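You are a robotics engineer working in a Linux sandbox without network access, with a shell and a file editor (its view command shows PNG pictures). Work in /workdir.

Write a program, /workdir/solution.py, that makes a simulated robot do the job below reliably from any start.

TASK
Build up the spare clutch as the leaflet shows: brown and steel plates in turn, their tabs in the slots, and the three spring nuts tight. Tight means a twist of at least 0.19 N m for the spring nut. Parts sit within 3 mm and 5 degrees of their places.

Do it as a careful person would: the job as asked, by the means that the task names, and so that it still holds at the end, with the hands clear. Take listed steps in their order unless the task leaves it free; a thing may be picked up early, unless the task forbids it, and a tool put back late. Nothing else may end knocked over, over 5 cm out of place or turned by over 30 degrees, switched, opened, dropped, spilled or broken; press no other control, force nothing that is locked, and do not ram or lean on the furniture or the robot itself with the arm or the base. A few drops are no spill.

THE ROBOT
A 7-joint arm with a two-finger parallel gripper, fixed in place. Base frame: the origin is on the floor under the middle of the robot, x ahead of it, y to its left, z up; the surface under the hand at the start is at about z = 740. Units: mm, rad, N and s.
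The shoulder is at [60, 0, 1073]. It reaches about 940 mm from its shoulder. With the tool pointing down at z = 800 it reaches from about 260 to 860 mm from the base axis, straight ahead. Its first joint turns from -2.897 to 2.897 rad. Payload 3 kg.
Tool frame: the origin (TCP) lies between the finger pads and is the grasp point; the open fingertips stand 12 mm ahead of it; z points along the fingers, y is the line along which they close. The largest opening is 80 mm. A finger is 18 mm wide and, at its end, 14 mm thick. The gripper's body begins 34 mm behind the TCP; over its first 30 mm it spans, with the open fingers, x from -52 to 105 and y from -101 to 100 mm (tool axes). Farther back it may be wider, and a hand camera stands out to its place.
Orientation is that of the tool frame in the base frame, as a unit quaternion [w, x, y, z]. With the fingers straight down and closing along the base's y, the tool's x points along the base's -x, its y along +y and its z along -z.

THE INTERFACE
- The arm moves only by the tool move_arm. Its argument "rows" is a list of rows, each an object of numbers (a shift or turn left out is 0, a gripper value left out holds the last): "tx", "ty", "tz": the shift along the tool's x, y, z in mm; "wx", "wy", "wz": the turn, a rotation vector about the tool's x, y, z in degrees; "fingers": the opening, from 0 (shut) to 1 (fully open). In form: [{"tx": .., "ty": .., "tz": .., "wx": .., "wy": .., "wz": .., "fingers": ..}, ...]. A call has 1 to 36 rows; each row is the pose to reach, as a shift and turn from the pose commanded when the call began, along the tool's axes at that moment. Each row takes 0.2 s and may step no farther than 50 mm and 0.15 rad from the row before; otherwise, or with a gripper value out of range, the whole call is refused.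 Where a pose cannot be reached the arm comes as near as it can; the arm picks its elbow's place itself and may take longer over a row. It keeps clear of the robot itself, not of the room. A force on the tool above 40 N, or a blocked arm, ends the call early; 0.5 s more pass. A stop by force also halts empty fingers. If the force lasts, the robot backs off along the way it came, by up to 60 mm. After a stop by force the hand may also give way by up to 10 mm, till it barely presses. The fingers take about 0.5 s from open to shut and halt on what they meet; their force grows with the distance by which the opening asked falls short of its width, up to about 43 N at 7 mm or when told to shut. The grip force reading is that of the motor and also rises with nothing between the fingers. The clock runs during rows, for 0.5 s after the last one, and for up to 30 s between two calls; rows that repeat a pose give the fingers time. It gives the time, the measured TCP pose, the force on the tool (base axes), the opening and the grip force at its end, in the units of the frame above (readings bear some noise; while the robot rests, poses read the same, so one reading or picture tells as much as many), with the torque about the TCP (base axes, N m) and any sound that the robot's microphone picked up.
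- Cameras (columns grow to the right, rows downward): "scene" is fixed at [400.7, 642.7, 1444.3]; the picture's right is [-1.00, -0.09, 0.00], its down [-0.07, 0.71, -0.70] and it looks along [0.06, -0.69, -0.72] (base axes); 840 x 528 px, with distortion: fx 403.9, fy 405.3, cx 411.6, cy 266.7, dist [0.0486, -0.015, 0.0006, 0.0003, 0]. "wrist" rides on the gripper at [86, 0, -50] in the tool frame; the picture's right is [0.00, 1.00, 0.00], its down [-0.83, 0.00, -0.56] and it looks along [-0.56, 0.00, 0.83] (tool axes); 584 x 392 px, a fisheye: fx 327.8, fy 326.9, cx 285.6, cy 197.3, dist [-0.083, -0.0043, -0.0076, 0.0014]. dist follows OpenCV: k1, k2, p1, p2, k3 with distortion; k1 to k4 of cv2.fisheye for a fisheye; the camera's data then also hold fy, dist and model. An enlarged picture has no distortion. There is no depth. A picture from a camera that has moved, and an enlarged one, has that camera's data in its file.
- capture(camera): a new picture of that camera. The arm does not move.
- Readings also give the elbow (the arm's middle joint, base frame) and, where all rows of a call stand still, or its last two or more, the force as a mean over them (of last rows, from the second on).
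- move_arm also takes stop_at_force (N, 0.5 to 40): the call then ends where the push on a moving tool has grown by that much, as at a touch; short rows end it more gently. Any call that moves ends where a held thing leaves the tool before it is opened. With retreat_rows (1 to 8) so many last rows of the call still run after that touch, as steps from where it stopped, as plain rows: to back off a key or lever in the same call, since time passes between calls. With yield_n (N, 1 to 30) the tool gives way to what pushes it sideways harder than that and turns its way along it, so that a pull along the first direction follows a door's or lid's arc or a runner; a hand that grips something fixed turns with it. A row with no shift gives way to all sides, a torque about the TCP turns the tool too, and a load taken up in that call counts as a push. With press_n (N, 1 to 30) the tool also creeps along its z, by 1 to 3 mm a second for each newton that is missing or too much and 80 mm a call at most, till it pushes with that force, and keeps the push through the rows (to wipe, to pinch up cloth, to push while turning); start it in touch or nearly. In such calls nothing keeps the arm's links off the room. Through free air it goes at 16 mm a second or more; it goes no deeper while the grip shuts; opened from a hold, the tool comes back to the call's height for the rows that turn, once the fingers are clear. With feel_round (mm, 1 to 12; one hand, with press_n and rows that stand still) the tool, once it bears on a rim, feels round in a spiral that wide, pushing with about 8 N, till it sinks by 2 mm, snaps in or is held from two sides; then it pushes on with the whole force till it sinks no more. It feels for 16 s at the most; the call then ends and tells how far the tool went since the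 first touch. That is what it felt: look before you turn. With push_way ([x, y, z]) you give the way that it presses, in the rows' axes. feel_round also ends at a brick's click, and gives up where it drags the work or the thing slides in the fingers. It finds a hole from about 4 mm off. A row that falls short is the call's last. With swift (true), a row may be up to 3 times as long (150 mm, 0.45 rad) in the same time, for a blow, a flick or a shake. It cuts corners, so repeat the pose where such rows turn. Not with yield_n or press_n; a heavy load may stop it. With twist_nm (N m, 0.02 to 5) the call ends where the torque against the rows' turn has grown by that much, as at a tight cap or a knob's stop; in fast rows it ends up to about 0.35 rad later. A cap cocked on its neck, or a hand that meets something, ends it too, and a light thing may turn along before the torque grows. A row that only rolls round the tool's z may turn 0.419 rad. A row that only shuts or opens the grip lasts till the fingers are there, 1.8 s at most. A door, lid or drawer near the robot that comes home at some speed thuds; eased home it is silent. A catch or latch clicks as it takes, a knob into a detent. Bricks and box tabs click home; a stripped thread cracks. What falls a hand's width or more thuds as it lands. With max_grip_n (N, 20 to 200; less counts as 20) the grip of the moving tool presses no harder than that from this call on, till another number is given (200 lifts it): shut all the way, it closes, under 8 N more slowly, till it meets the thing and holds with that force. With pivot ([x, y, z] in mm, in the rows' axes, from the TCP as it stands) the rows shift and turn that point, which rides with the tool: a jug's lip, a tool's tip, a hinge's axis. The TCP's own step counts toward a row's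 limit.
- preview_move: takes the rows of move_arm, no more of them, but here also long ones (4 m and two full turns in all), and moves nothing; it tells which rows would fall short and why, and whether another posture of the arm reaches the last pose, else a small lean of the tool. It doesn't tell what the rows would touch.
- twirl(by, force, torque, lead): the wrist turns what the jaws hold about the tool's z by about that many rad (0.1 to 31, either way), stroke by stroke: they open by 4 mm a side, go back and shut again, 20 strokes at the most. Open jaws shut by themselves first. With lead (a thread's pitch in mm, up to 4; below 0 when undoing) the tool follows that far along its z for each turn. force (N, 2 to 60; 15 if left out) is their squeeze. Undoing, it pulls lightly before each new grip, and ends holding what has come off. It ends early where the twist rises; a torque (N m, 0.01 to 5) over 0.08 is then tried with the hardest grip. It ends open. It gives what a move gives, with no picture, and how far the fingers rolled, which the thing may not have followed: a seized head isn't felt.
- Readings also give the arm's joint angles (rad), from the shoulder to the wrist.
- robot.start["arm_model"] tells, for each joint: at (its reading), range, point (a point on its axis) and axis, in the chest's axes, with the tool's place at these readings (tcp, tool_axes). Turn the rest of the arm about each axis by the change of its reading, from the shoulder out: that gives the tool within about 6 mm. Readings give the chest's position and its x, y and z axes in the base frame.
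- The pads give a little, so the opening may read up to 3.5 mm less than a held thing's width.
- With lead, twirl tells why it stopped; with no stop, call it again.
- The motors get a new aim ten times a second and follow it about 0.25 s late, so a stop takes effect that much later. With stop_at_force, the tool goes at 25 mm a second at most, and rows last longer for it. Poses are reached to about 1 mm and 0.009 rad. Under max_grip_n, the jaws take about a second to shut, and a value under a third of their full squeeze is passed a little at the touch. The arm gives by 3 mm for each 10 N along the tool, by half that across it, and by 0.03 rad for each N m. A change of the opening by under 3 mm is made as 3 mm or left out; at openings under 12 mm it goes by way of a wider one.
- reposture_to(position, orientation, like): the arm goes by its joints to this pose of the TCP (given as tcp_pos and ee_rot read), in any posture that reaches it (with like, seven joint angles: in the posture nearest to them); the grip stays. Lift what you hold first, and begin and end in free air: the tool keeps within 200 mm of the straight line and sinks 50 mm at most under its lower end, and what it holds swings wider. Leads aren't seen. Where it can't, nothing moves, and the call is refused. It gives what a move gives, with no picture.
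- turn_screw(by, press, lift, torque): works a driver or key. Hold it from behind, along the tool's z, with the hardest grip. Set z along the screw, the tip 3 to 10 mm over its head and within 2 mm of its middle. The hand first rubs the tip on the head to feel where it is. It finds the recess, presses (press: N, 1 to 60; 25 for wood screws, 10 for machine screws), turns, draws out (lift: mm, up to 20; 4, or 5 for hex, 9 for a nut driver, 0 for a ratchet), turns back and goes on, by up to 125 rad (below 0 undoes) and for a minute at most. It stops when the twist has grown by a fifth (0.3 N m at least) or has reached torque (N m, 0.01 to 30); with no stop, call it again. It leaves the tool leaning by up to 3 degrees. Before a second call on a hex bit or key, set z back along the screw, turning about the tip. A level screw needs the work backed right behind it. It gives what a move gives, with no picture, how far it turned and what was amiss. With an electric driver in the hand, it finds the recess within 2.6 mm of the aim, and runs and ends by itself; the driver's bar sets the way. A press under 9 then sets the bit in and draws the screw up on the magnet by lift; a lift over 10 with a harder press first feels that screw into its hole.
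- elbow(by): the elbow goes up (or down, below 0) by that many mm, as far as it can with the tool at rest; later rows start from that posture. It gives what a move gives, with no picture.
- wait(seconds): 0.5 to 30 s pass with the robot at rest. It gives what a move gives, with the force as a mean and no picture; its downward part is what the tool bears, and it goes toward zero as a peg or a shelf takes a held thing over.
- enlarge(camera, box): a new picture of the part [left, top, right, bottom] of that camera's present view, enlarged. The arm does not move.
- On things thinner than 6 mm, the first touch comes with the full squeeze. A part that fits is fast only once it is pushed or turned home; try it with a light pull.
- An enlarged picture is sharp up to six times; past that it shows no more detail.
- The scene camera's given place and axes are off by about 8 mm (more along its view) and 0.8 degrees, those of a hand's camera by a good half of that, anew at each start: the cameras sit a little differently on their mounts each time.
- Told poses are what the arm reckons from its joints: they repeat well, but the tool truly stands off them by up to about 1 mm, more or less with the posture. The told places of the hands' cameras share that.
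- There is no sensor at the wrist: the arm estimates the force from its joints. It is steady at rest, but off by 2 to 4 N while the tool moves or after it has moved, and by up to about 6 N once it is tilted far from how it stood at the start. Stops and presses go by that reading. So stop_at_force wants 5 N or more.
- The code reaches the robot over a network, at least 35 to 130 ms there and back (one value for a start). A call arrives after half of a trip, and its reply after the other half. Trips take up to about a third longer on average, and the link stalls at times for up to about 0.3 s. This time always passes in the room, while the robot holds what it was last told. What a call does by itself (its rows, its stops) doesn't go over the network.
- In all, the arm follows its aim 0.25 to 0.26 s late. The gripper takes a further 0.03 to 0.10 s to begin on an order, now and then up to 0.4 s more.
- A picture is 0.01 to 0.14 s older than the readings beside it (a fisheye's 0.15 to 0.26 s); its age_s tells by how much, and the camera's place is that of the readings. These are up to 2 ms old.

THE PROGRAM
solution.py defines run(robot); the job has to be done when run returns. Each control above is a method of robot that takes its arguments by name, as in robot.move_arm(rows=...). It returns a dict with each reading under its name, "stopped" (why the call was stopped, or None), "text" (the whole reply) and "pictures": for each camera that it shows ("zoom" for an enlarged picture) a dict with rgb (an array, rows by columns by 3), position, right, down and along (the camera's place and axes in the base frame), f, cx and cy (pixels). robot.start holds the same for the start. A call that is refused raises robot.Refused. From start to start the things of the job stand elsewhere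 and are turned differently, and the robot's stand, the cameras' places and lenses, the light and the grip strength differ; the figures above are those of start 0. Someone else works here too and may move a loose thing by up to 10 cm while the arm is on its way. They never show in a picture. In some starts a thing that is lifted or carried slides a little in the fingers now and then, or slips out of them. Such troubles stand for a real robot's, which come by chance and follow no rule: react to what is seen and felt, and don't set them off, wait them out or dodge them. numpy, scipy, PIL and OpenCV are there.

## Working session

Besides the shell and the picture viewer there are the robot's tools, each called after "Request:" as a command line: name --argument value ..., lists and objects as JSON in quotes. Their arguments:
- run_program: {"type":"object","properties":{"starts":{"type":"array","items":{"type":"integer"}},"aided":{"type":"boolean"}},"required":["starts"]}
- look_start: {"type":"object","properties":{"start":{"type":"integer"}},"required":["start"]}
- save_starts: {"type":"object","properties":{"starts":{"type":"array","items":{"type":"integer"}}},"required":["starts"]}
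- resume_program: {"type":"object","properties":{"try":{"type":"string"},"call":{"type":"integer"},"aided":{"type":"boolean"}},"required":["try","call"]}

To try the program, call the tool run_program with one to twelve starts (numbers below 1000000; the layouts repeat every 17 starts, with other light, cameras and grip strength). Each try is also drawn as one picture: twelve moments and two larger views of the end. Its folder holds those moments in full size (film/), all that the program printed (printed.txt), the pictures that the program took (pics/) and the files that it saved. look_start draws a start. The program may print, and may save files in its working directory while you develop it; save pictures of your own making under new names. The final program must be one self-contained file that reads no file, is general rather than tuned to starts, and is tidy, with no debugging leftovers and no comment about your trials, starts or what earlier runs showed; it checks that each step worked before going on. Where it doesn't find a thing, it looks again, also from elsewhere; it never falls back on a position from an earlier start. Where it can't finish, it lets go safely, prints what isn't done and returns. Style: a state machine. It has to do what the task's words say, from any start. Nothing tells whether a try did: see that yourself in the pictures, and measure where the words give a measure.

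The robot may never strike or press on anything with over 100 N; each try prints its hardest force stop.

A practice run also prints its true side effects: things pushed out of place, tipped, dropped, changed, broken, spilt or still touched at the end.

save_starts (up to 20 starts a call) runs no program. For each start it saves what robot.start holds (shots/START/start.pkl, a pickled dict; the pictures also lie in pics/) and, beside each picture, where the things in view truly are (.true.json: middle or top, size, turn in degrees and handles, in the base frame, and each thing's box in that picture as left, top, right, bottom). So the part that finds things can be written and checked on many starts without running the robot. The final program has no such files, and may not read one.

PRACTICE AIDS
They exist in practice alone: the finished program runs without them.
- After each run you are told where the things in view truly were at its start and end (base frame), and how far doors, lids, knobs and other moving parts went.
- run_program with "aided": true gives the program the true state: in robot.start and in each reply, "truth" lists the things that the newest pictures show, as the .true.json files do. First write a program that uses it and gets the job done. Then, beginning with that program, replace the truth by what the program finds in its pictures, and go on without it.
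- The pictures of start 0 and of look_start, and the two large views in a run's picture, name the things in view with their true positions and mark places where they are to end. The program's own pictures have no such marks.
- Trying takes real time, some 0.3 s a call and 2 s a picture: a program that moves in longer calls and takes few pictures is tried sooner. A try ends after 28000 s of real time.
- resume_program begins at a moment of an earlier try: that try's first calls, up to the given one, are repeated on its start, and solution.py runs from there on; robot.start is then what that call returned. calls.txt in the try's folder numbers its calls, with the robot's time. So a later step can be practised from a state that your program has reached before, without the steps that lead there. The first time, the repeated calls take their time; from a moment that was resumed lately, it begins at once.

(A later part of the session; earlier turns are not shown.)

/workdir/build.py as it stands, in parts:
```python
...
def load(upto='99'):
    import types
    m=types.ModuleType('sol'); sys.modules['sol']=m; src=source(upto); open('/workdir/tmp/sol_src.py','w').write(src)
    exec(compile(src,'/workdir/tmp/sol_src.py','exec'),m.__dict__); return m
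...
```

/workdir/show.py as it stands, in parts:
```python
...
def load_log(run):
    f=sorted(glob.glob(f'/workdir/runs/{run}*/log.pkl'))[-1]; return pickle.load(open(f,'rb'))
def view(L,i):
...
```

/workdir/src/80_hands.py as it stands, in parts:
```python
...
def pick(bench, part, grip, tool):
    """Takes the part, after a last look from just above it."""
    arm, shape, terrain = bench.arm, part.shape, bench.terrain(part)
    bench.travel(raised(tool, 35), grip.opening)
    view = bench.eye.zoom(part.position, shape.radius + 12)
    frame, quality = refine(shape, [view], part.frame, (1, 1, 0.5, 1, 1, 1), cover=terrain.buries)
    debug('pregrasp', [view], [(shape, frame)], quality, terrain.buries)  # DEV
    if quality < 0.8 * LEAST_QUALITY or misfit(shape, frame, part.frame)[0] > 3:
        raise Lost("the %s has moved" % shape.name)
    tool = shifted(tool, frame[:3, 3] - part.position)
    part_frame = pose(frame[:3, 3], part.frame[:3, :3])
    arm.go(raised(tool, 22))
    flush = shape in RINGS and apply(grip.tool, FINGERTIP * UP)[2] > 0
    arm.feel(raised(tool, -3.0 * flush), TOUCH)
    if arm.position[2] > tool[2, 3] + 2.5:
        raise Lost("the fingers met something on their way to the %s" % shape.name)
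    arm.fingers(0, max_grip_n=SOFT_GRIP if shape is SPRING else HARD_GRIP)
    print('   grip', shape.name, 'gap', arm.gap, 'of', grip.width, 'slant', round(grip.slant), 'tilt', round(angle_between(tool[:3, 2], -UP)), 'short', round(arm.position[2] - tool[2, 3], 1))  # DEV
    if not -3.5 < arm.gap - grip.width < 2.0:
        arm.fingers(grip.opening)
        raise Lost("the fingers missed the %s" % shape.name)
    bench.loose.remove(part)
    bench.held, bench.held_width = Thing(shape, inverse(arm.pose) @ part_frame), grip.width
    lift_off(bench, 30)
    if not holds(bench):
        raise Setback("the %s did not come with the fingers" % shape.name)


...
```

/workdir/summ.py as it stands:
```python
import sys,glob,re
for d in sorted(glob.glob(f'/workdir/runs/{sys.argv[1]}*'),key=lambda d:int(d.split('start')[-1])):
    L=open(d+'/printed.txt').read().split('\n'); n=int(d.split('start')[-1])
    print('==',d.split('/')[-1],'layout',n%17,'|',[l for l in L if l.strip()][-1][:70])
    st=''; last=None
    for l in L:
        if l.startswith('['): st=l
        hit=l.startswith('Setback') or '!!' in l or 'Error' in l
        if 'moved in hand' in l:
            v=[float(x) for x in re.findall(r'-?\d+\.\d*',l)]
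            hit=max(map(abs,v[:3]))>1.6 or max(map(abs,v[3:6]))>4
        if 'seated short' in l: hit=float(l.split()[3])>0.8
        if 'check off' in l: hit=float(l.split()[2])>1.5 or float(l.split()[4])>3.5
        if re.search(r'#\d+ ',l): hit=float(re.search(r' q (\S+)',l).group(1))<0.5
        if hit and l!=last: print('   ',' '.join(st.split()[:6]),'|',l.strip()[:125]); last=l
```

```bash
cd /workdir; grep -n "#" runs/020_start22/printed.txt | head -40 | cut -c1-170; python3 show.py 020_start22 4 400 5 6 7 8 17 18
```

```text
8:    #0 inspect pusher v24 q 0.70 [673.9 439.4 748.3] tilt 90.3 yaw -53.7 err [-0.3  0.7  0.6] tilt 90 yaw 126.0
10:    #1 pregrasp pusher v25 q 0.78 [674.3 439.5 748. ] tilt 90.0 yaw -53.3 err [0.1 0.8 0.3] tilt 90 yaw 126.0
13:    #2 held pusher v26 q 0.87 [263.8 364.8 777.7] tilt 58.5 yaw 57.7 err [0.  0.7 0.5] tilt 59 yaw -173.0
16:    #3 inspect pusher v28 q 0.80 [268.4 364.  748.5] tilt 47.3 yaw 4.1 err [-0.4 -0.1 -0.2] tilt 47 yaw -176.0
18:    #4 pregrasp pusher v29 q 0.78 [268.3 364.3 748.1] tilt 47.4 yaw 4.1 err [-0.6  0.2 -0.7] tilt 47 yaw -176.0
22:    #5 held pusher v30 q 0.82 [407.2 477.4 845.3] tilt 0.5 yaw 26.6 err [-1.   1.1 -0.4] tilt 0 yaw -154.0
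24:    #6 basket basket v31 q 0.73 [406.7 476.5 784.1] tilt 0.1 yaw 146.8 err [-0.3  0.5  0.1] tilt 0 yaw -34.0
26:    #7 held pusher v32 q 0.37 [415.8 467.9 808.5] tilt 25.2 yaw 26.8 err [ 8.2 -6.3  7. ] tilt 0 yaw -153.0
29:    #8 held pusher v33 q 0.30 [262.1 355.4 776.7] tilt 70.7 yaw 30.7 err [  6.7 -14.6  -2.4] tilt 11 yaw -149.0
34:    #9 held pusher v34 q 0.33 [263.3 364.2 784.7] tilt 32.0 yaw 30.2 err [ 9.5 -7.8  4.3] tilt 11 yaw -149.0
39:    #10 held pusher v35 q 0.32 [262.9 365.7 784.4] tilt 33.7 yaw 31.3 err [ 9.  -6.3  4. ] tilt 11 yaw -149.0
44:    #11 held pusher v36 q 0.34 [263.5 365.1 783.7] tilt 31.8 yaw 30.4 err [ 8.7 -6.9  4.3] tilt 11 yaw -149.0
47:    #12 inspect pusher v38 q 0.34 [250.9 379.4 747.5] tilt 25.8 yaw 27.8 err [-0.5  2.3 -2. ] tilt 46 yaw -149.0
53:    #13 inspect pusher v44 q 0.78 [250.4 380.1 748.4] tilt 45.6 yaw 3.3 err [ 0.2  0.3 -0.5] tilt 46 yaw -149.0
55:    #14 pregrasp pusher v45 q 0.83 [250.  380.  748.2] tilt 45.6 yaw 3.2 err [-0.3  0.2 -0.7] tilt 46 yaw -149.0
59:    #15 held pusher v46 q 0.84 [406.7 477.6 845.4] tilt 0.6 yaw -123.3 err [ 0.7  0.9 -0.3] tilt 1 yaw 95.0
61:    #16 basket basket v47 q 0.68 [406.7 476.6 784.2] tilt 0.1 yaw 146.6 err [-0.3  0.6  0.2] tilt 0 yaw -34.0
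63:    #17 held pusher v48 q 0.52 [405.5 488.  797.9] tilt 2.8 yaw -123.3 err [-0.7 11.4 -4.8] tilt 0 yaw 95.0
66:    #18 held pusher v49 q 0.40 [398.1 474.7 796.3] tilt 20.3 yaw -121.2 err [ -9.    9.9 -11.3] tilt 3 yaw 95.0
69:    #19 held pusher v50 q 0.29 [420.3 474.3 847. ] tilt 36.1 yaw -42.4 err [ 1.4 -9.1 -6.2] tilt 18 yaw 169.0
75:    #20 held pusher v51 q 0.33 [407.6 478.5 843.1] tilt 27.1 yaw -45.3 err [-11.3  -4.3  -9.3] tilt 18 yaw 169.0
81:    #21 held pusher v52 q 0.31 [420.6 474.5 847.3] tilt 38.5 yaw -41.1 err [ 1.7 -8.8 -5.9] tilt 18 yaw 169.0
87:    #22 held pusher v53 q 0.37 [418.1 481.2 832.9] tilt 23.2 yaw -45.9 err [ -0.9  -2.7 -21.6] tilt 18 yaw 169.0
89:    #23 basket basket v54 q 0.71 [406.3 476.4 784.1] tilt 0.1 yaw 146.6 err [-0.7  0.4  0.1] tilt 0 yaw -34.0
91:    #24 held pusher v55 q 0.39 [403.4 474.7 834.4] tilt 8.4 yaw -63.2 err [ -8.7 -10.9 -30.3] tilt 41 yaw 153.0
93:    #25 basket basket v56 q 0.65 [406.4 476.4 784.1] tilt 0.1 yaw 146.6 err [-0.6  0.4  0.1] tilt 0 yaw -34.0
95:    #26 held pusher v57 q 0.41 [404.9 476.  843.7] tilt 1.6 yaw 56.7 err [ 15.9  -2.3 -29. ] tilt 49 yaw -88.0
97:    #27 basket basket v58 q 0.68 [406.8 476.  784.2] tilt 0.0 yaw 146.5 err [-0.2  0.   0.2] tilt 0 yaw -34.0
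99:    #28 held pusher v59 q 0.55 [406.1 477.1 817.8] tilt 7.1 yaw 56.9 err [ 15.5  -2.3 -20.9] tilt 36 yaw -85.0
102:    #29 held pusher v60 q 0.44 [410.5 476.9 791.1] tilt 4.0 yaw 56.4 err [ 16.7  -1.4 -32.6] tilt 45 yaw -86.0
105:    #30 held pusher v61 q 0.44 [410.7 476.5 793.9] tilt 2.4 yaw 56.8 err [ 16.9   1.3 -40.8] tilt 45 yaw -86.0
108:    #31 held pusher v62 q 0.48 [410.2 477.2 803.4] tilt 2.2 yaw 57.0 err [ 22.4  -0.2 -41.3] tilt 46 yaw -86.0
113:    #32 held pusher v63 q 0.38 [278.3 392.2 793.7] tilt 83.9 yaw -34.8 err [ 24.4  39.7 -27.7] tilt 91 yaw 150.0
116:    #33 inspect pusher v65 q 0.59 [274.4 387.3 745.3] tilt 3.8 yaw -0.1 err [-0.7  0.3 -4.4] tilt 180 yaw 139.0
118:    #34 pregrasp pusher v66 q 0.60 [274.7 387.4 745. ] tilt 3.7 yaw -0.1 err [-0.4  0.4 -4.8] tilt 180 yaw 139.0
122:    #35 held pusher v67 q 0.61 [407.6 476.8 845.5] tilt 0.7 yaw -18.2 err [ 0.4  1.7 -6.2] tilt 176 yaw 121.0
124:    #36 basket basket v68 q 0.68 [406.8 476.4 784.3] tilt 0.0 yaw 146.7 err [-0.2  0.4  0.3] tilt 0 yaw -34.0
126:    #37 held pusher v69 q 0.58 [407.5 477.2 801.4] tilt 1.8 yaw -18.2 err [ 0.1  1.  -6.3] tilt 176 yaw 121.0
131:    #38 basket basket v70 q 0.69 [406.9 476.2 784.2] tilt 0.1 yaw 146.7 err [-0.1  0.2  0.2] tilt 0 yaw -34.0
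132:    #39 check pusher v71 q 0.59 [406.5 476.5 795. ] tilt 0.4 yaw 146.7 err [ 0.8  0.6 -4.7] tilt 180 yaw 121.0
```

View /workdir/tmp/m.png

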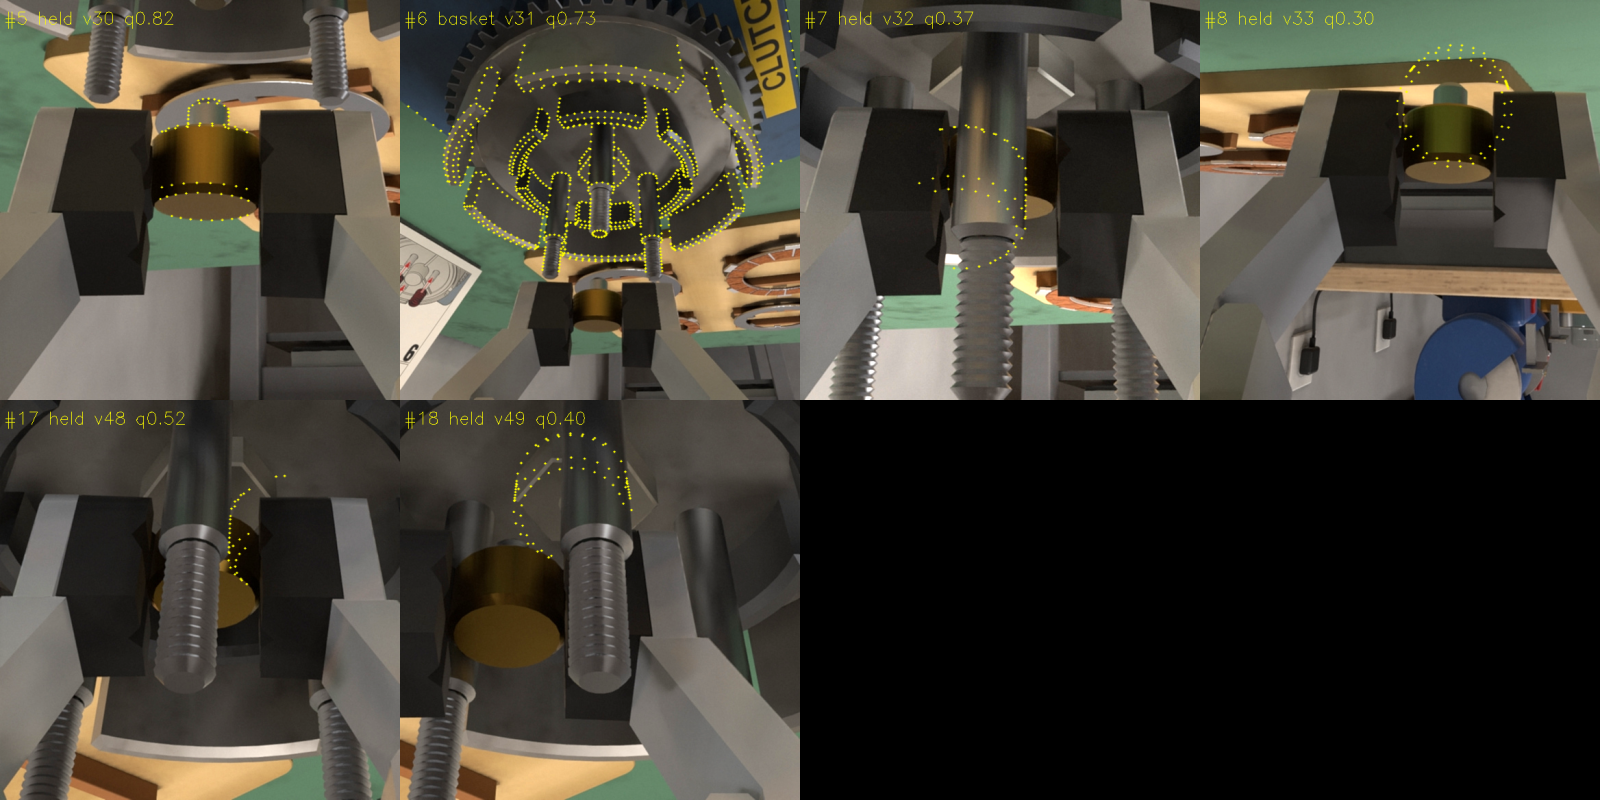

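```bash
cd /workdir; python3 show.py 020_start22 4 400 33 34 35 37 39; cp tmp/m.png tmp/m1.png; grep -n -A32 "pick_to_fit step 7" runs/020_start17/printed.txt | cut -c1-150 | head -70
```

```text
161:[49] pick_to_fit step 7 call 234 t 521 cpu 60
162-    #59 pregrasp spring v81 q 0.89 [ 512.7 -133.7  757.5] tilt 1.2 yaw -0.0 err [-0.3 -0.8 -0.8] tilt 0 yaw -79.0
163-   grip spring gap 14.6 of 15.0 slant 0 tilt 1 short -0.2
164-[50] fit step 7 call 240 t 537 cpu 60
165-      to seat: off 163.58 askew 15.11 drop 0.0 entry 31.8
166-    #60 held spring v82 q 0.96 [592.5   0.2 863.1] tilt 3.7 yaw 15.2 err [ 1.5  0.2 -2.2] tilt 0 yaw -64.0
167-      moved in hand [-1.12 -0.44  0.73] [-0.4 -3.5 -0. ] gap 14.6
168-    #61 basket basket v83 q 0.80 [572.3 -10.9 783.5] tilt 0.0 yaw 0.1 err [-0.7 -0.9 -0.5] tilt 0 yaw -180.0
169-      to seat: off 23.65 askew 3.74 drop 0.0 entry 31.8
170-    #62 held spring v84 q 0.96 [591.8   0.4 839.6] tilt 2.5 yaw 15.2 err [ 0.8 -0.6 -1.7] tilt 4 yaw -64.0
171-      moved in hand [-0.95 -0.07  0.71] [-0.3 -2.4 -0. ] gap 14.6
172-      to seat: off 0.48 askew 2.52 drop 0.0 entry 31.8
173-      seated short by 0.5 [-0.7  1.  -0.2] True
174-[51] check step 7 call 249 t 553 cpu 61
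175-    #63 basket basket v85 q 0.79 [572.5 -11.  783.7] tilt 0.0 yaw 0.1 err [-0.5 -1.  -0.3] tilt 0 yaw -180.0
176-    #64 check spring v86 q 0.88 [591.2   0.  807.9] tilt 1.9 yaw 0.1 err [ 0.2 -1.  -1.4] tilt 0 yaw -63.0
177-      check off 0.64 askew 1.86 [-0.36 -0.02 -0.53]
178-[53] inspect step 8 call 252 t 555 cpu 61
179-    #65 inspect spring v88 q 0.74 [ 366.5 -141.4  758.6] tilt 1.1 yaw -0.0 err [-0.5 -0.4  0.3] tilt 0 yaw 73.0
180-[54] pick_to_fit step 8 call 256 t 564 cpu 63
181-    #66 pregrasp spring v89 q 0.92 [ 366.5 -141.5  757.8] tilt 1.7 yaw -0.0 err [-0.5 -0.6 -0.5] tilt 0 yaw 73.0
182-   grip spring gap 13.8 of 15.0 slant 0 tilt 1 short 0.1
183-[55] fit step 8 call 262 t 579 cpu 63
184-      to seat: off 239.99 askew 29.88 drop 0.0 entry 31.8
185-    #67 held spring v90 q 0.97 [554.2  -0.8 862.8] tilt 2.5 yaw -29.7 err [ 1.2 -1.8 -1.5] tilt 1 yaw 36.0
186-      moved in hand [-0.77 -0.04  0.73] [-0.4 -2.1 -0. ] gap 13.8
187-    #68 basket basket v91 q 0.77 [572.5 -11.2 783.5] tilt 0.0 yaw 0.2 err [-0.5 -1.2 -0.5] tilt 0 yaw -180.0
188-      to seat: off 23.17 askew 2.55 drop 0.0 entry 31.8
189-    #69 held spring v92 q 0.98 [553.6  -1.1 839.4] tilt 1.3 yaw -30.2 err [ 0.6 -2.1 -1.9] tilt 4 yaw 36.0
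190-      moved in hand [-0.89 -0.07  0.61] [-0.3 -1.4 -0. ] gap 13.8
191-      to seat: off 0.67 askew 1.31 drop 0.0 entry 31.8
192-      seated short by 0.5 [-1.3  1.3 -0.5] True
193-[56] check step 8 call 271 t 596 cpu 63
```

View /workdir/tmp/m1.png

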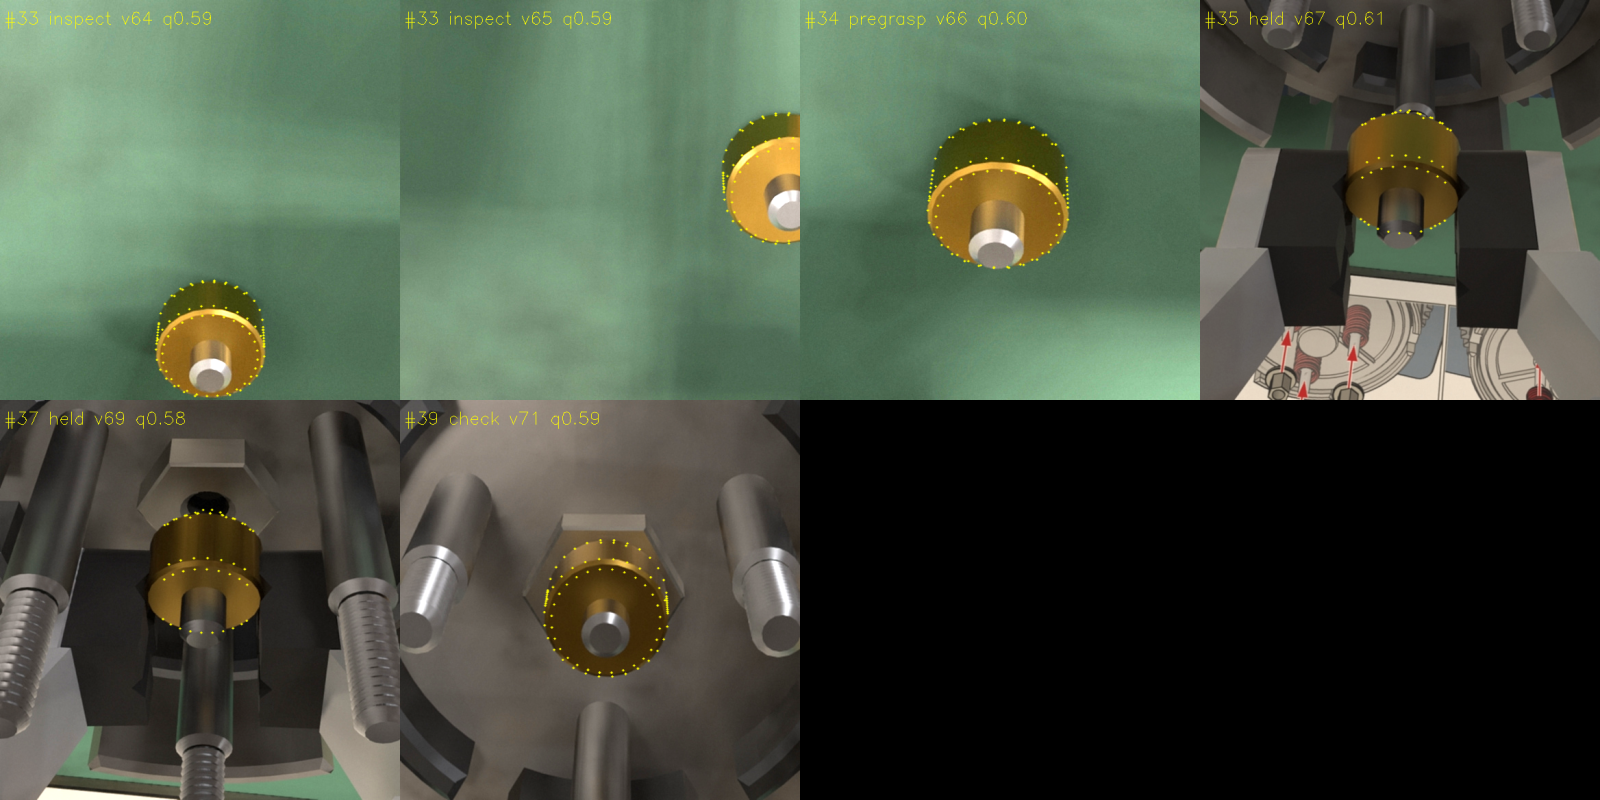

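```bash
cd /workdir; python3 summ.py 020 | grep -v "start22" | cut -c1-175 | awk '/^==/{n=0} n++<26'
```

```text
== 020_start17 layout 0 | The clutch is built and its three nuts are tight.
    [15] fit step 0 call 103 | seated short by 1.8 [-2.1 -0.9  4.6] False
    [58] inspect step 9 call 274 | #72 inspect spring v96 q 0.33 [ 527.4 -433.9  735.7] tilt 17.1 yaw 1.8 err [ 66.3  18.1 -13.5] tilt 0 yaw 28.0
    [58] inspect step 9 call 274 | Setback: the spring is not where it was.
    [64] fit step 9 call 298 | moved in hand [-2.93 -0.04  0.44] [-0.6 -2.4 -0. ] gap 13.8
    [64] fit step 9 call 298 | seated short by 13.9 [-0.6  0.9 -0.4] True
    [64] fit step 9 call 298 | Setback: the spring caught on its way to its seat.
== 020_start18 layout 1 | Not done: 0 of 3 nuts are tight; still to be fitted: pusher, brown pla
    [5] pick_to_park step 0 call 49 | !! 56 move_arm stopped in row 4: the held thing left the tool; the commanded pose is now the measured one
    [5] pick_to_park step 0 call 49 | Setback: the arm stopped on its way: stopped in row 4: the held thing left the tool; the commanded pose is now the measured o
    [9] inspect step 0 call 69 | Setback: there is no way to take the pusher.
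== 020_start19 layout 2 | The clutch is built and its three nuts are tight.
    [11] fit step 1 call 80 | moved in hand [ 1.37 -2.98 -2.66] [-1.   0.5  0.1] gap 13.8
    [51] park step 9 call 243 | moved in hand [-2.19 -0.3   1.79] [ 0.3  0.2 -0.4] gap 13.7
    [54] fit step 9 call 259 | seated short by 5.6 [ 1.5  2.5 -0.9] True
    [54] fit step 9 call 259 | Setback: the spring caught on its way to its seat.
    [56] fit step 9 call 268 | seated short by 1.0 [4.6 2.8 1.1] False
    [86] pick_to_fit step 12 call 473 | #111 pregrasp nut v136 q 0.05 [744.6 179.3 750.8] tilt 0.4 yaw 47.1 err [-44.4  39.4   2.2] tilt 0 yaw -160.0
    [86] pick_to_fit step 12 call 473 | Setback: the nut has moved.
== 020_start20 layout 3 | The clutch is built and its three nuts are tight.
    [26] inspect step 3 call 141 | #28 inspect pressure plate v54 q 0.49 [859.5 260.6 750.3] tilt 13.6 yaw 72.8 err [ 0.8 -0.1 -0.1] tilt 12 yaw 133.0
    [47] fit step 6 call 224 | moved in hand [ 0.32 -0.71  3.88] [ 0.  -0.8  1.7] gap 22.1
    [99] fit step 12 call 523 | seated short by 0.9 [-0.9 -0.8  4.7] False
== 020_start21 layout 4 | The clutch is built and its three nuts are tight.
    [6] fit step 0 call 55 | !! 56 move_arm stopped in row 13: the held thing left the tool; the commanded pose is now the measured one
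    [6] fit step 0 call 55 | Setback: the arm stopped on its way: stopped in row 13: the held thing left the tool; the commanded pose is now the measured 
    [22] fit step 2 call 117 | moved in hand [-1.67 -1.28  6.07] [-3.2 -0.8 -0.9] gap 14.8
    [22] fit step 2 call 117 | moved in hand [ 1.37  1.36 -1.84] [-1.4  0.4  0.3] gap 14.8
    [32] fit step 4 call 157 | !! 158 move_arm stopped in row 7: the held thing left the tool; the commanded pose is now the measured one
    [32] fit step 4 call 157 | Setback: the arm stopped on its way: stopped in row 7: the held thing left the tool; the commanded pose is now the measured o
    [58] fit step 8 call 259 | moved in hand [-1.02  0.53  0.89] [-1.1 -5.6 -0.1] gap 13.8
    [58] fit step 8 call 259 | seated short by 3.8 [-1.1  0.8 -0.4] True
    [58] fit step 8 call 259 | Setback: the spring caught on its way to its seat.
    [60] fit step 8 call 270 | seated short by 15.4 [-2.  -0.2 -2.1] True
    [60] fit step 8 call 270 | Setback: the spring caught on its way to its seat.
    [62] fit step 8 call 279 | seated short by 4.9 [-1.6 -0.6 -0.2] True
    [62] fit step 8 call 279 | Setback: the spring caught on its way to its seat.
    [64] fit step 8 call 288 | seated short by 12.0 [1.8 0.  1.7] True
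    [64] fit step 8 call 288 | Setback: the spring caught on its way to its seat.
    [69] fit step 8 call 313 | moved in hand [-0.31 -0.27  0.52] [-1.4 -4.1 -0. ] gap 14.7
    [74] fit step 9 call 335 | seated short by 14.5 [ 0.  -0.5 -0.7] True
    [74] fit step 9 call 335 | Setback: the spring caught on its way to its seat.
    [76] fit step 9 call 344 | seated short by 4.0 [-1.6 -1.7 -0.6] True
    [76] fit step 9 call 344 | Setback: the spring caught on its way to its seat.
    [78] fit step 9 call 353 | seated short by 11.6 [-1.5  0.2 -1. ] True
    [78] fit step 9 call 353 | Setback: the spring caught on its way to its seat.
    [80] fit step 9 call 362 | seated short by 12.8 [-2.8  1.3  1.6] True
    [80] fit step 9 call 362 | Setback: the spring caught on its way to its seat.
    [9] fit step 0 call 71 | #7 held pusher v32 q 0.37 [415.8 467.9 808.5] tilt 25.2 yaw 26.8 err [ 8.2 -6.3  7. ] tilt 0 yaw -153.0
== 020_start23 layout 6 | The clutch is built and its three nuts are tight.
    [36] fit step 5 call 173 | !! 174 move_arm stopped in row 10: the held thing left the tool; the commanded pose is now the measured one
    [36] fit step 5 call 173 | Setback: the arm stopped on its way: stopped in row 10: the held thing left the tool; the commanded pose is now the measured 
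    [93] fit step 12 call 483 | seated short by 4.6 [ 0.5 -1.2  0.7] True
    [93] fit step 12 call 483 | Setback: the nut caught on its way to its seat.
== 020_start29 layout 12 | The clutch is built and its three nuts are tight.
    [6] fit step 0 call 54 | moved in hand [ 3.63 12.46 -0.97] [ -1.6 -10.   -0.1] gap 14.8
    [7] park step 0 call 59 | moved in hand [ -4.34 -12.38   1.5 ] [ 1.4 10.   0.1] gap 14.8
    [10] fit step 0 call 75 | moved in hand [ 4.23 12.13 -1.  ] [ -1.8 -12.2  -0.3] gap 14.8
    [11] park step 0 call 84 | #13 held pusher v38 q 0.43 [405.6 -26.9 780.4] tilt 71.7 yaw 97.2 err [-12.8  -1.9   2.4] tilt 20 yaw -46.0
    [11] park step 0 call 84 | moved in hand [ 6.53 -1.99 -3.67] [ -0.  -39.3   0. ] gap 14.8
    [14] fit step 0 call 100 | moved in hand [ 2.97 12.7  -0.94] [ -0.8 -11.9  -0.1] gap 14.8
    [15] park step 0 call 105 | moved in hand [ -3.44 -12.65   1.26] [ 0.8 11.6  0.1] gap 14.8
    [18] fit step 0 call 121 | #24 held pusher v51 q 0.44 [581.1  -0.8 802.1] tilt 2.9 yaw -167.5 err [0.2 2.6 0.4] tilt 0 yaw 35.0
    [18] fit step 0 call 121 | seated short by 3.8 [-0.7 -1.8 -1.8] True
    [18] fit step 0 call 121 | Setback: the pusher caught on its way to its seat.
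    [55] fit step 7 call 268 | seated short by 2.1 [-0.8 -1.   0.9] True
    [60] fit step 8 call 290 | moved in hand [-0.71 -0.32  0.8 ] [ 0.1 -4.6  0. ] gap 14.8
```

```bash
cd /workdir; cat > t14.py <<'E'
from show import *
import sys
for d in sorted(glob.glob(f'/workdir/runs/{sys.argv[1]}*')):
    L=pickle.load(open(d+'/log.pkl','rb')); C=L['calls']
    for i,(n,kw,r) in enumerate(C):
        if 'left the tool' in r['text']:
            j=max(k for k in range(i) if 'max_grip_n' in C[k][1])
            b=[s for s in L['states'] if s['call']<=i][-1]
            print(d[-12:],i,b['held'] and b['held'][0],'from',C[j][2]['tcp_pos'],'at',r['tcp_pos'],'basket',b['fixed'][0][1][:3,3].round(),'rows',len(kw['rows']))
            print('    ',r['text'][:600].replace('\n',' | '))
E
python3 t14.py 020 | cut -c1-420; cat runs/020_start21/printed.txt | sed -n '/\[58\] fit/,/\[69\] fit/p' | cut -c1-140 | head -64
```

```text
/020_start18 55 None from [796.0, 297.1, 758.2] at [795.3, 296.9, 788.5] basket [494. 490. 784.] rows 6
     time: 149.5 | tcp_pos: [795.3, 296.9, 788.5] | ee_rot: [-0.082, 0.953, 0.135, 0.257] | force: [1.0, -0.3, 1.0] | torque: [0.01, 0.1, 0.08] | finger_gap: 0.0 | grasp_force: 24.5 | joint angles: [0.038, 1.072, 0.372, 1.414, -0.84, 0.22, -2.506] | elbow: [372.9, 42.0, 1157.0] | joints allow a turn about the tool's z of: [5.76, -1.222] | chest position: [-0.0, -0.0, 1073.0] | chest axes: [[1.0, 0.0, 0.0], [0.0, 1.0,
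/020_start21 55 pusher from [791.4, 272.8, 771.5] at [572.1, 463.9, 846.0] basket [504. 527. 784.] rows 21
     time: 151.5 | tcp_pos: [572.1, 463.9, 846.0] | ee_rot: [0.0, -0.188, 0.982, 0.0] | force: [-2.4, -0.1, -0.8] | torque: [-0.13, -0.56, 0.02] | finger_gap: 0.0 | grasp_force: 15.6 | joint angles: [1.056, 0.754, -0.379, 1.614, 0.346, 0.84, 0.157] | elbow: [220.1, 222.0, 1250.9] | joints allow a turn about the tool's z of: [2.094, -4.363] | chest position: [-0.0, 0.0, 1073.2] | chest axes: [[1.0, 0.0001, 0.0], [-0.0
/020_start21 157 steel plate from [178.9, 665.6, 765.1] at [277.5, 629.1, 811.6] basket [504. 527. 784.] rows 21
     time: 353.5 | tcp_pos: [277.5, 629.1, 811.6] | ee_rot: [-0.003, 0.8, -0.6, -0.007] | force: [-1.7, -0.6, 1.5] | torque: [-0.03, -0.44, -0.03] | finger_gap: 0.0 | grasp_force: 15.5 | joint angles: [1.461, 0.723, -0.246, 1.74, 0.267, 0.703, -0.785] | elbow: [109.1, 264.9, 1257.0] | joints allow a turn about the tool's z of: [3.142, -3.491] | chest position: [-0.0, 0.0, 1073.2] | chest axes: [[1.0, 0.0002, -0.0001]
/020_start22 290 None from [554.8, 320.1, 778.7] at [554.6, 320.6, 809.1] basket [407. 477. 784.] rows 6
     time: 589.8 | tcp_pos: [554.6, 320.6, 809.1] | ee_rot: [-0.007, -0.436, 0.9, -0.003] | force: [0.2, -1.2, -0.5] | mean force: [0.53, -1.27, -0.45] | torque: [0.16, 0.1, -0.2] | finger_gap: 0.0 | grasp_force: 18.9 | joint angles: [0.908, 0.571, -0.325, 2.042, 0.305, 0.59, -0.529] | elbow: [226.0, 169.8, 1296.8] | joints allow a turn about the tool's z of: [2.967, -4.014] | chest position: [0.0, -0.1, 1072.9] | ch
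/020_start23 173 brown plate from [206.2, 724.2, 766.9] at [339.2, 577.9, 821.2] basket [434. 429. 785.] rows 22
     time: 384.3 | tcp_pos: [339.2, 577.9, 821.2] | ee_rot: [-0.001, 0.833, -0.553, -0.003] | force: [0.3, 0.9, 0.8] | torque: [0.03, 0.08, 0.2] | finger_gap: 0.0 | grasp_force: 27.9 | joint angles: [1.436, 0.661, -0.335, 1.843, 0.332, 0.689, -1.063] | elbow: [121.2, 249.7, 1274.0] | joints allow a turn about the tool's z of: [3.491, -3.316] | chest position: [0.1, -0.1, 1073.0] | chest axes: [[1.0, -0.0001, 0.0], [0
[58] fit step 8 call 259 t 567 cpu 69
      to seat: off 222.60 askew 45.67 drop 0.0 entry 31.8
    #63 held spring v93 q 0.96 [481.9 522.5 862.8] tilt 5.9 yaw -45.3 err [-0.1  0.5 -1.5] tilt 1 yaw 129.0
      moved in hand [-1.02  0.53  0.89] [-1.1 -5.6 -0.1] gap 13.8
    #64 basket basket v94 q 0.77 [503.9 526.5 783.3] tilt 0.1 yaw 44.3 err [-1.1  0.5 -0.7] tilt 0 yaw -136.0
      to seat: off 23.72 askew 5.96 drop 0.0 entry 31.8
    #65 held spring v95 q 0.97 [483.7 520.4 840. ] tilt 2.6 yaw -45.6 err [-0.3  0.4 -1.3] tilt 5 yaw 128.0
      moved in hand [-0.57 -0.1   0.47] [-0.4 -2.6 -0. ] gap 13.8
      to seat: off 1.07 askew 2.64 drop 0.0 entry 31.8
    #66 held spring v96 q 0.96 [482.6 521.  839.1] tilt 1.2 yaw -46.1 err [-0.4 -0.  -1.2] tilt 8 yaw 128.0
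      moved in hand [-0.3   0.02  0.24] [-0.  -1.1  0. ] gap 13.8
      to seat: off 0.64 askew 1.32 drop 0.0 entry 31.8
      seated short by 3.8 [-1.1  0.8 -0.4] True
Setback: the spring caught on its way to its seat.
[59] recover step 8 call 268 t 580 cpu 69
[60] fit step 8 call 270 t 584 cpu 69
      to seat: off 11.18 askew 179.84 drop 0.0 entry 31.8
    #67 held spring v97 q 0.93 [481.6 520.6 863. ] tilt 2.8 yaw 134.4 err [-0.4  0.6 -0.3] tilt 6 yaw -53.0
      moved in hand [-0.5   0.1   0.13] [ 2.  -1.5  0.3] gap 13.8
    #68 basket basket v98 q 0.82 [504.  527.1 783.8] tilt 0.1 yaw 44.4 err [-1.   1.1 -0.2] tilt 0 yaw -136.0
      to seat: off 22.94 askew 2.75 drop 0.0 entry 31.8
    #69 held spring v99 q 0.93 [482.6 521.8 840. ] tilt 1.3 yaw 134.3 err [-0.3  0.8 -0.3] tilt 8 yaw -53.0
      moved in hand [-0.2 -0.   0.2] [ 1.  -0.8  0.2] gap 13.8
      to seat: off 0.36 askew 1.26 drop 0.0 entry 31.8
      seated short by 15.4 [-2.  -0.2 -2.1] True
Setback: the spring caught on its way to its seat.
[61] recover step 8 call 277 t 598 cpu 70
[62] fit step 8 call 279 t 601 cpu 70
      to seat: off 10.40 askew 179.96 drop 0.0 entry 31.8
    #70 held spring v100 q 0.95 [482.3 521.7 863.4] tilt 2.1 yaw -45.7 err [-0.7  0.7 -0.9] tilt 8 yaw 127.0
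      moved in hand [-0.05 -0.09  0.13] [-1.4 -1.  -0.3] gap 13.8
    #71 basket basket v101 q 0.79 [504.  526.4 783.5] tilt 0.0 yaw 44.3 err [-1.   0.4 -0.5] tilt 0 yaw -136.0
      to seat: off 23.39 askew 2.12 drop 0.0 entry 31.8
    #72 held spring v102 q 0.96 [482.9 521.  840. ] tilt 1.1 yaw -45.7 err [-1.1 -0.  -0.3] tilt 9 yaw 127.0
      moved in hand [-0.09 -0.02  0.05] [-0.4 -0.6 -0.1] gap 13.8
      to seat: off 0.19 askew 1.11 drop 0.0 entry 31.8
      seated short by 4.9 [-1.6 -0.6 -0.2] True
Setback: the spring caught on its way to its seat.
[63] recover step 8 call 286 t 617 cpu 70
[64] fit step 8 call 288 t 620 cpu 70
      to seat: off 10.56 askew 179.95 drop 0.0 entry 31.8
    #73 held spring v103 q 0.93 [482.7 520.7 863.6] tilt 1.8 yaw 134.5 err [-0.3  0.7 -0.7] tilt 7 yaw -53.0
      moved in hand [-0.16  0.14 -0.13] [ 1.6 -0.7  0.4] gap 13.8
    #74 basket basket v104 q 0.81 [504.  527.  783.7] tilt 0.0 yaw 44.4 err [-1.   1.  -0.3] tilt 0 yaw -136.0
      to seat: off 23.31 askew 1.81 drop 0.0 entry 31.8
    #75 held spring v105 q 0.95 [482.4 521.7 840. ] tilt 0.6 yaw 134.0 err [-0.6  0.7 -0.3] tilt 8 yaw -54.0
      moved in hand [ 0.06 -0.01 -0.01] [ 0.5 -0.5  0.1] gap 13.8
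      to seat: off 0.53 askew 0.70 drop 0.0 entry 31.8
      seated short by 12.0 [1.8 0.  1.7] True
Setback: the spring caught on its way to its seat.
[65] recover step 8 call 295 t 635 cpu 71
[66] park step 8 call 297 t 638 cpu 71
    #76 held spring v106 q 0.96 [395.9 400.2 777.7] tilt 5.4 yaw -9.6 err [-1.1  0.2 -0.6] tilt 4 yaw 163.0
      moved in hand [-0.01 -0.07  0.09] [-1.2 -0.9 -0.3] gap 13.8
[67] inspect step 8 call 303 t 653 cpu 71
    #77 inspect spring v108 q 0.74 [403.8 394.1 749. ] tilt 1.1 yaw -0.0 err [-1.2  0.1 -0.3] tilt 0 yaw 162.0
[68] pick_to_fit step 8 call 307 t 660 cpu 73
    #78 pregrasp spring v109 q 0.93 [404.2 394.7 748.3] tilt 1.6 yaw -0.0 err [-0.9  0.6 -1. ] tilt 0 yaw 162.0
   grip spring gap 14.7 of 15.0 slant 0 tilt 1 short -0.2
[69] fit step 8 call 313 t 675 cpu 73
```

```bash
cd /workdir; python3 show.py 020_start21 3 520 63 66 67 77 78 62
```

```text
(no output)
```

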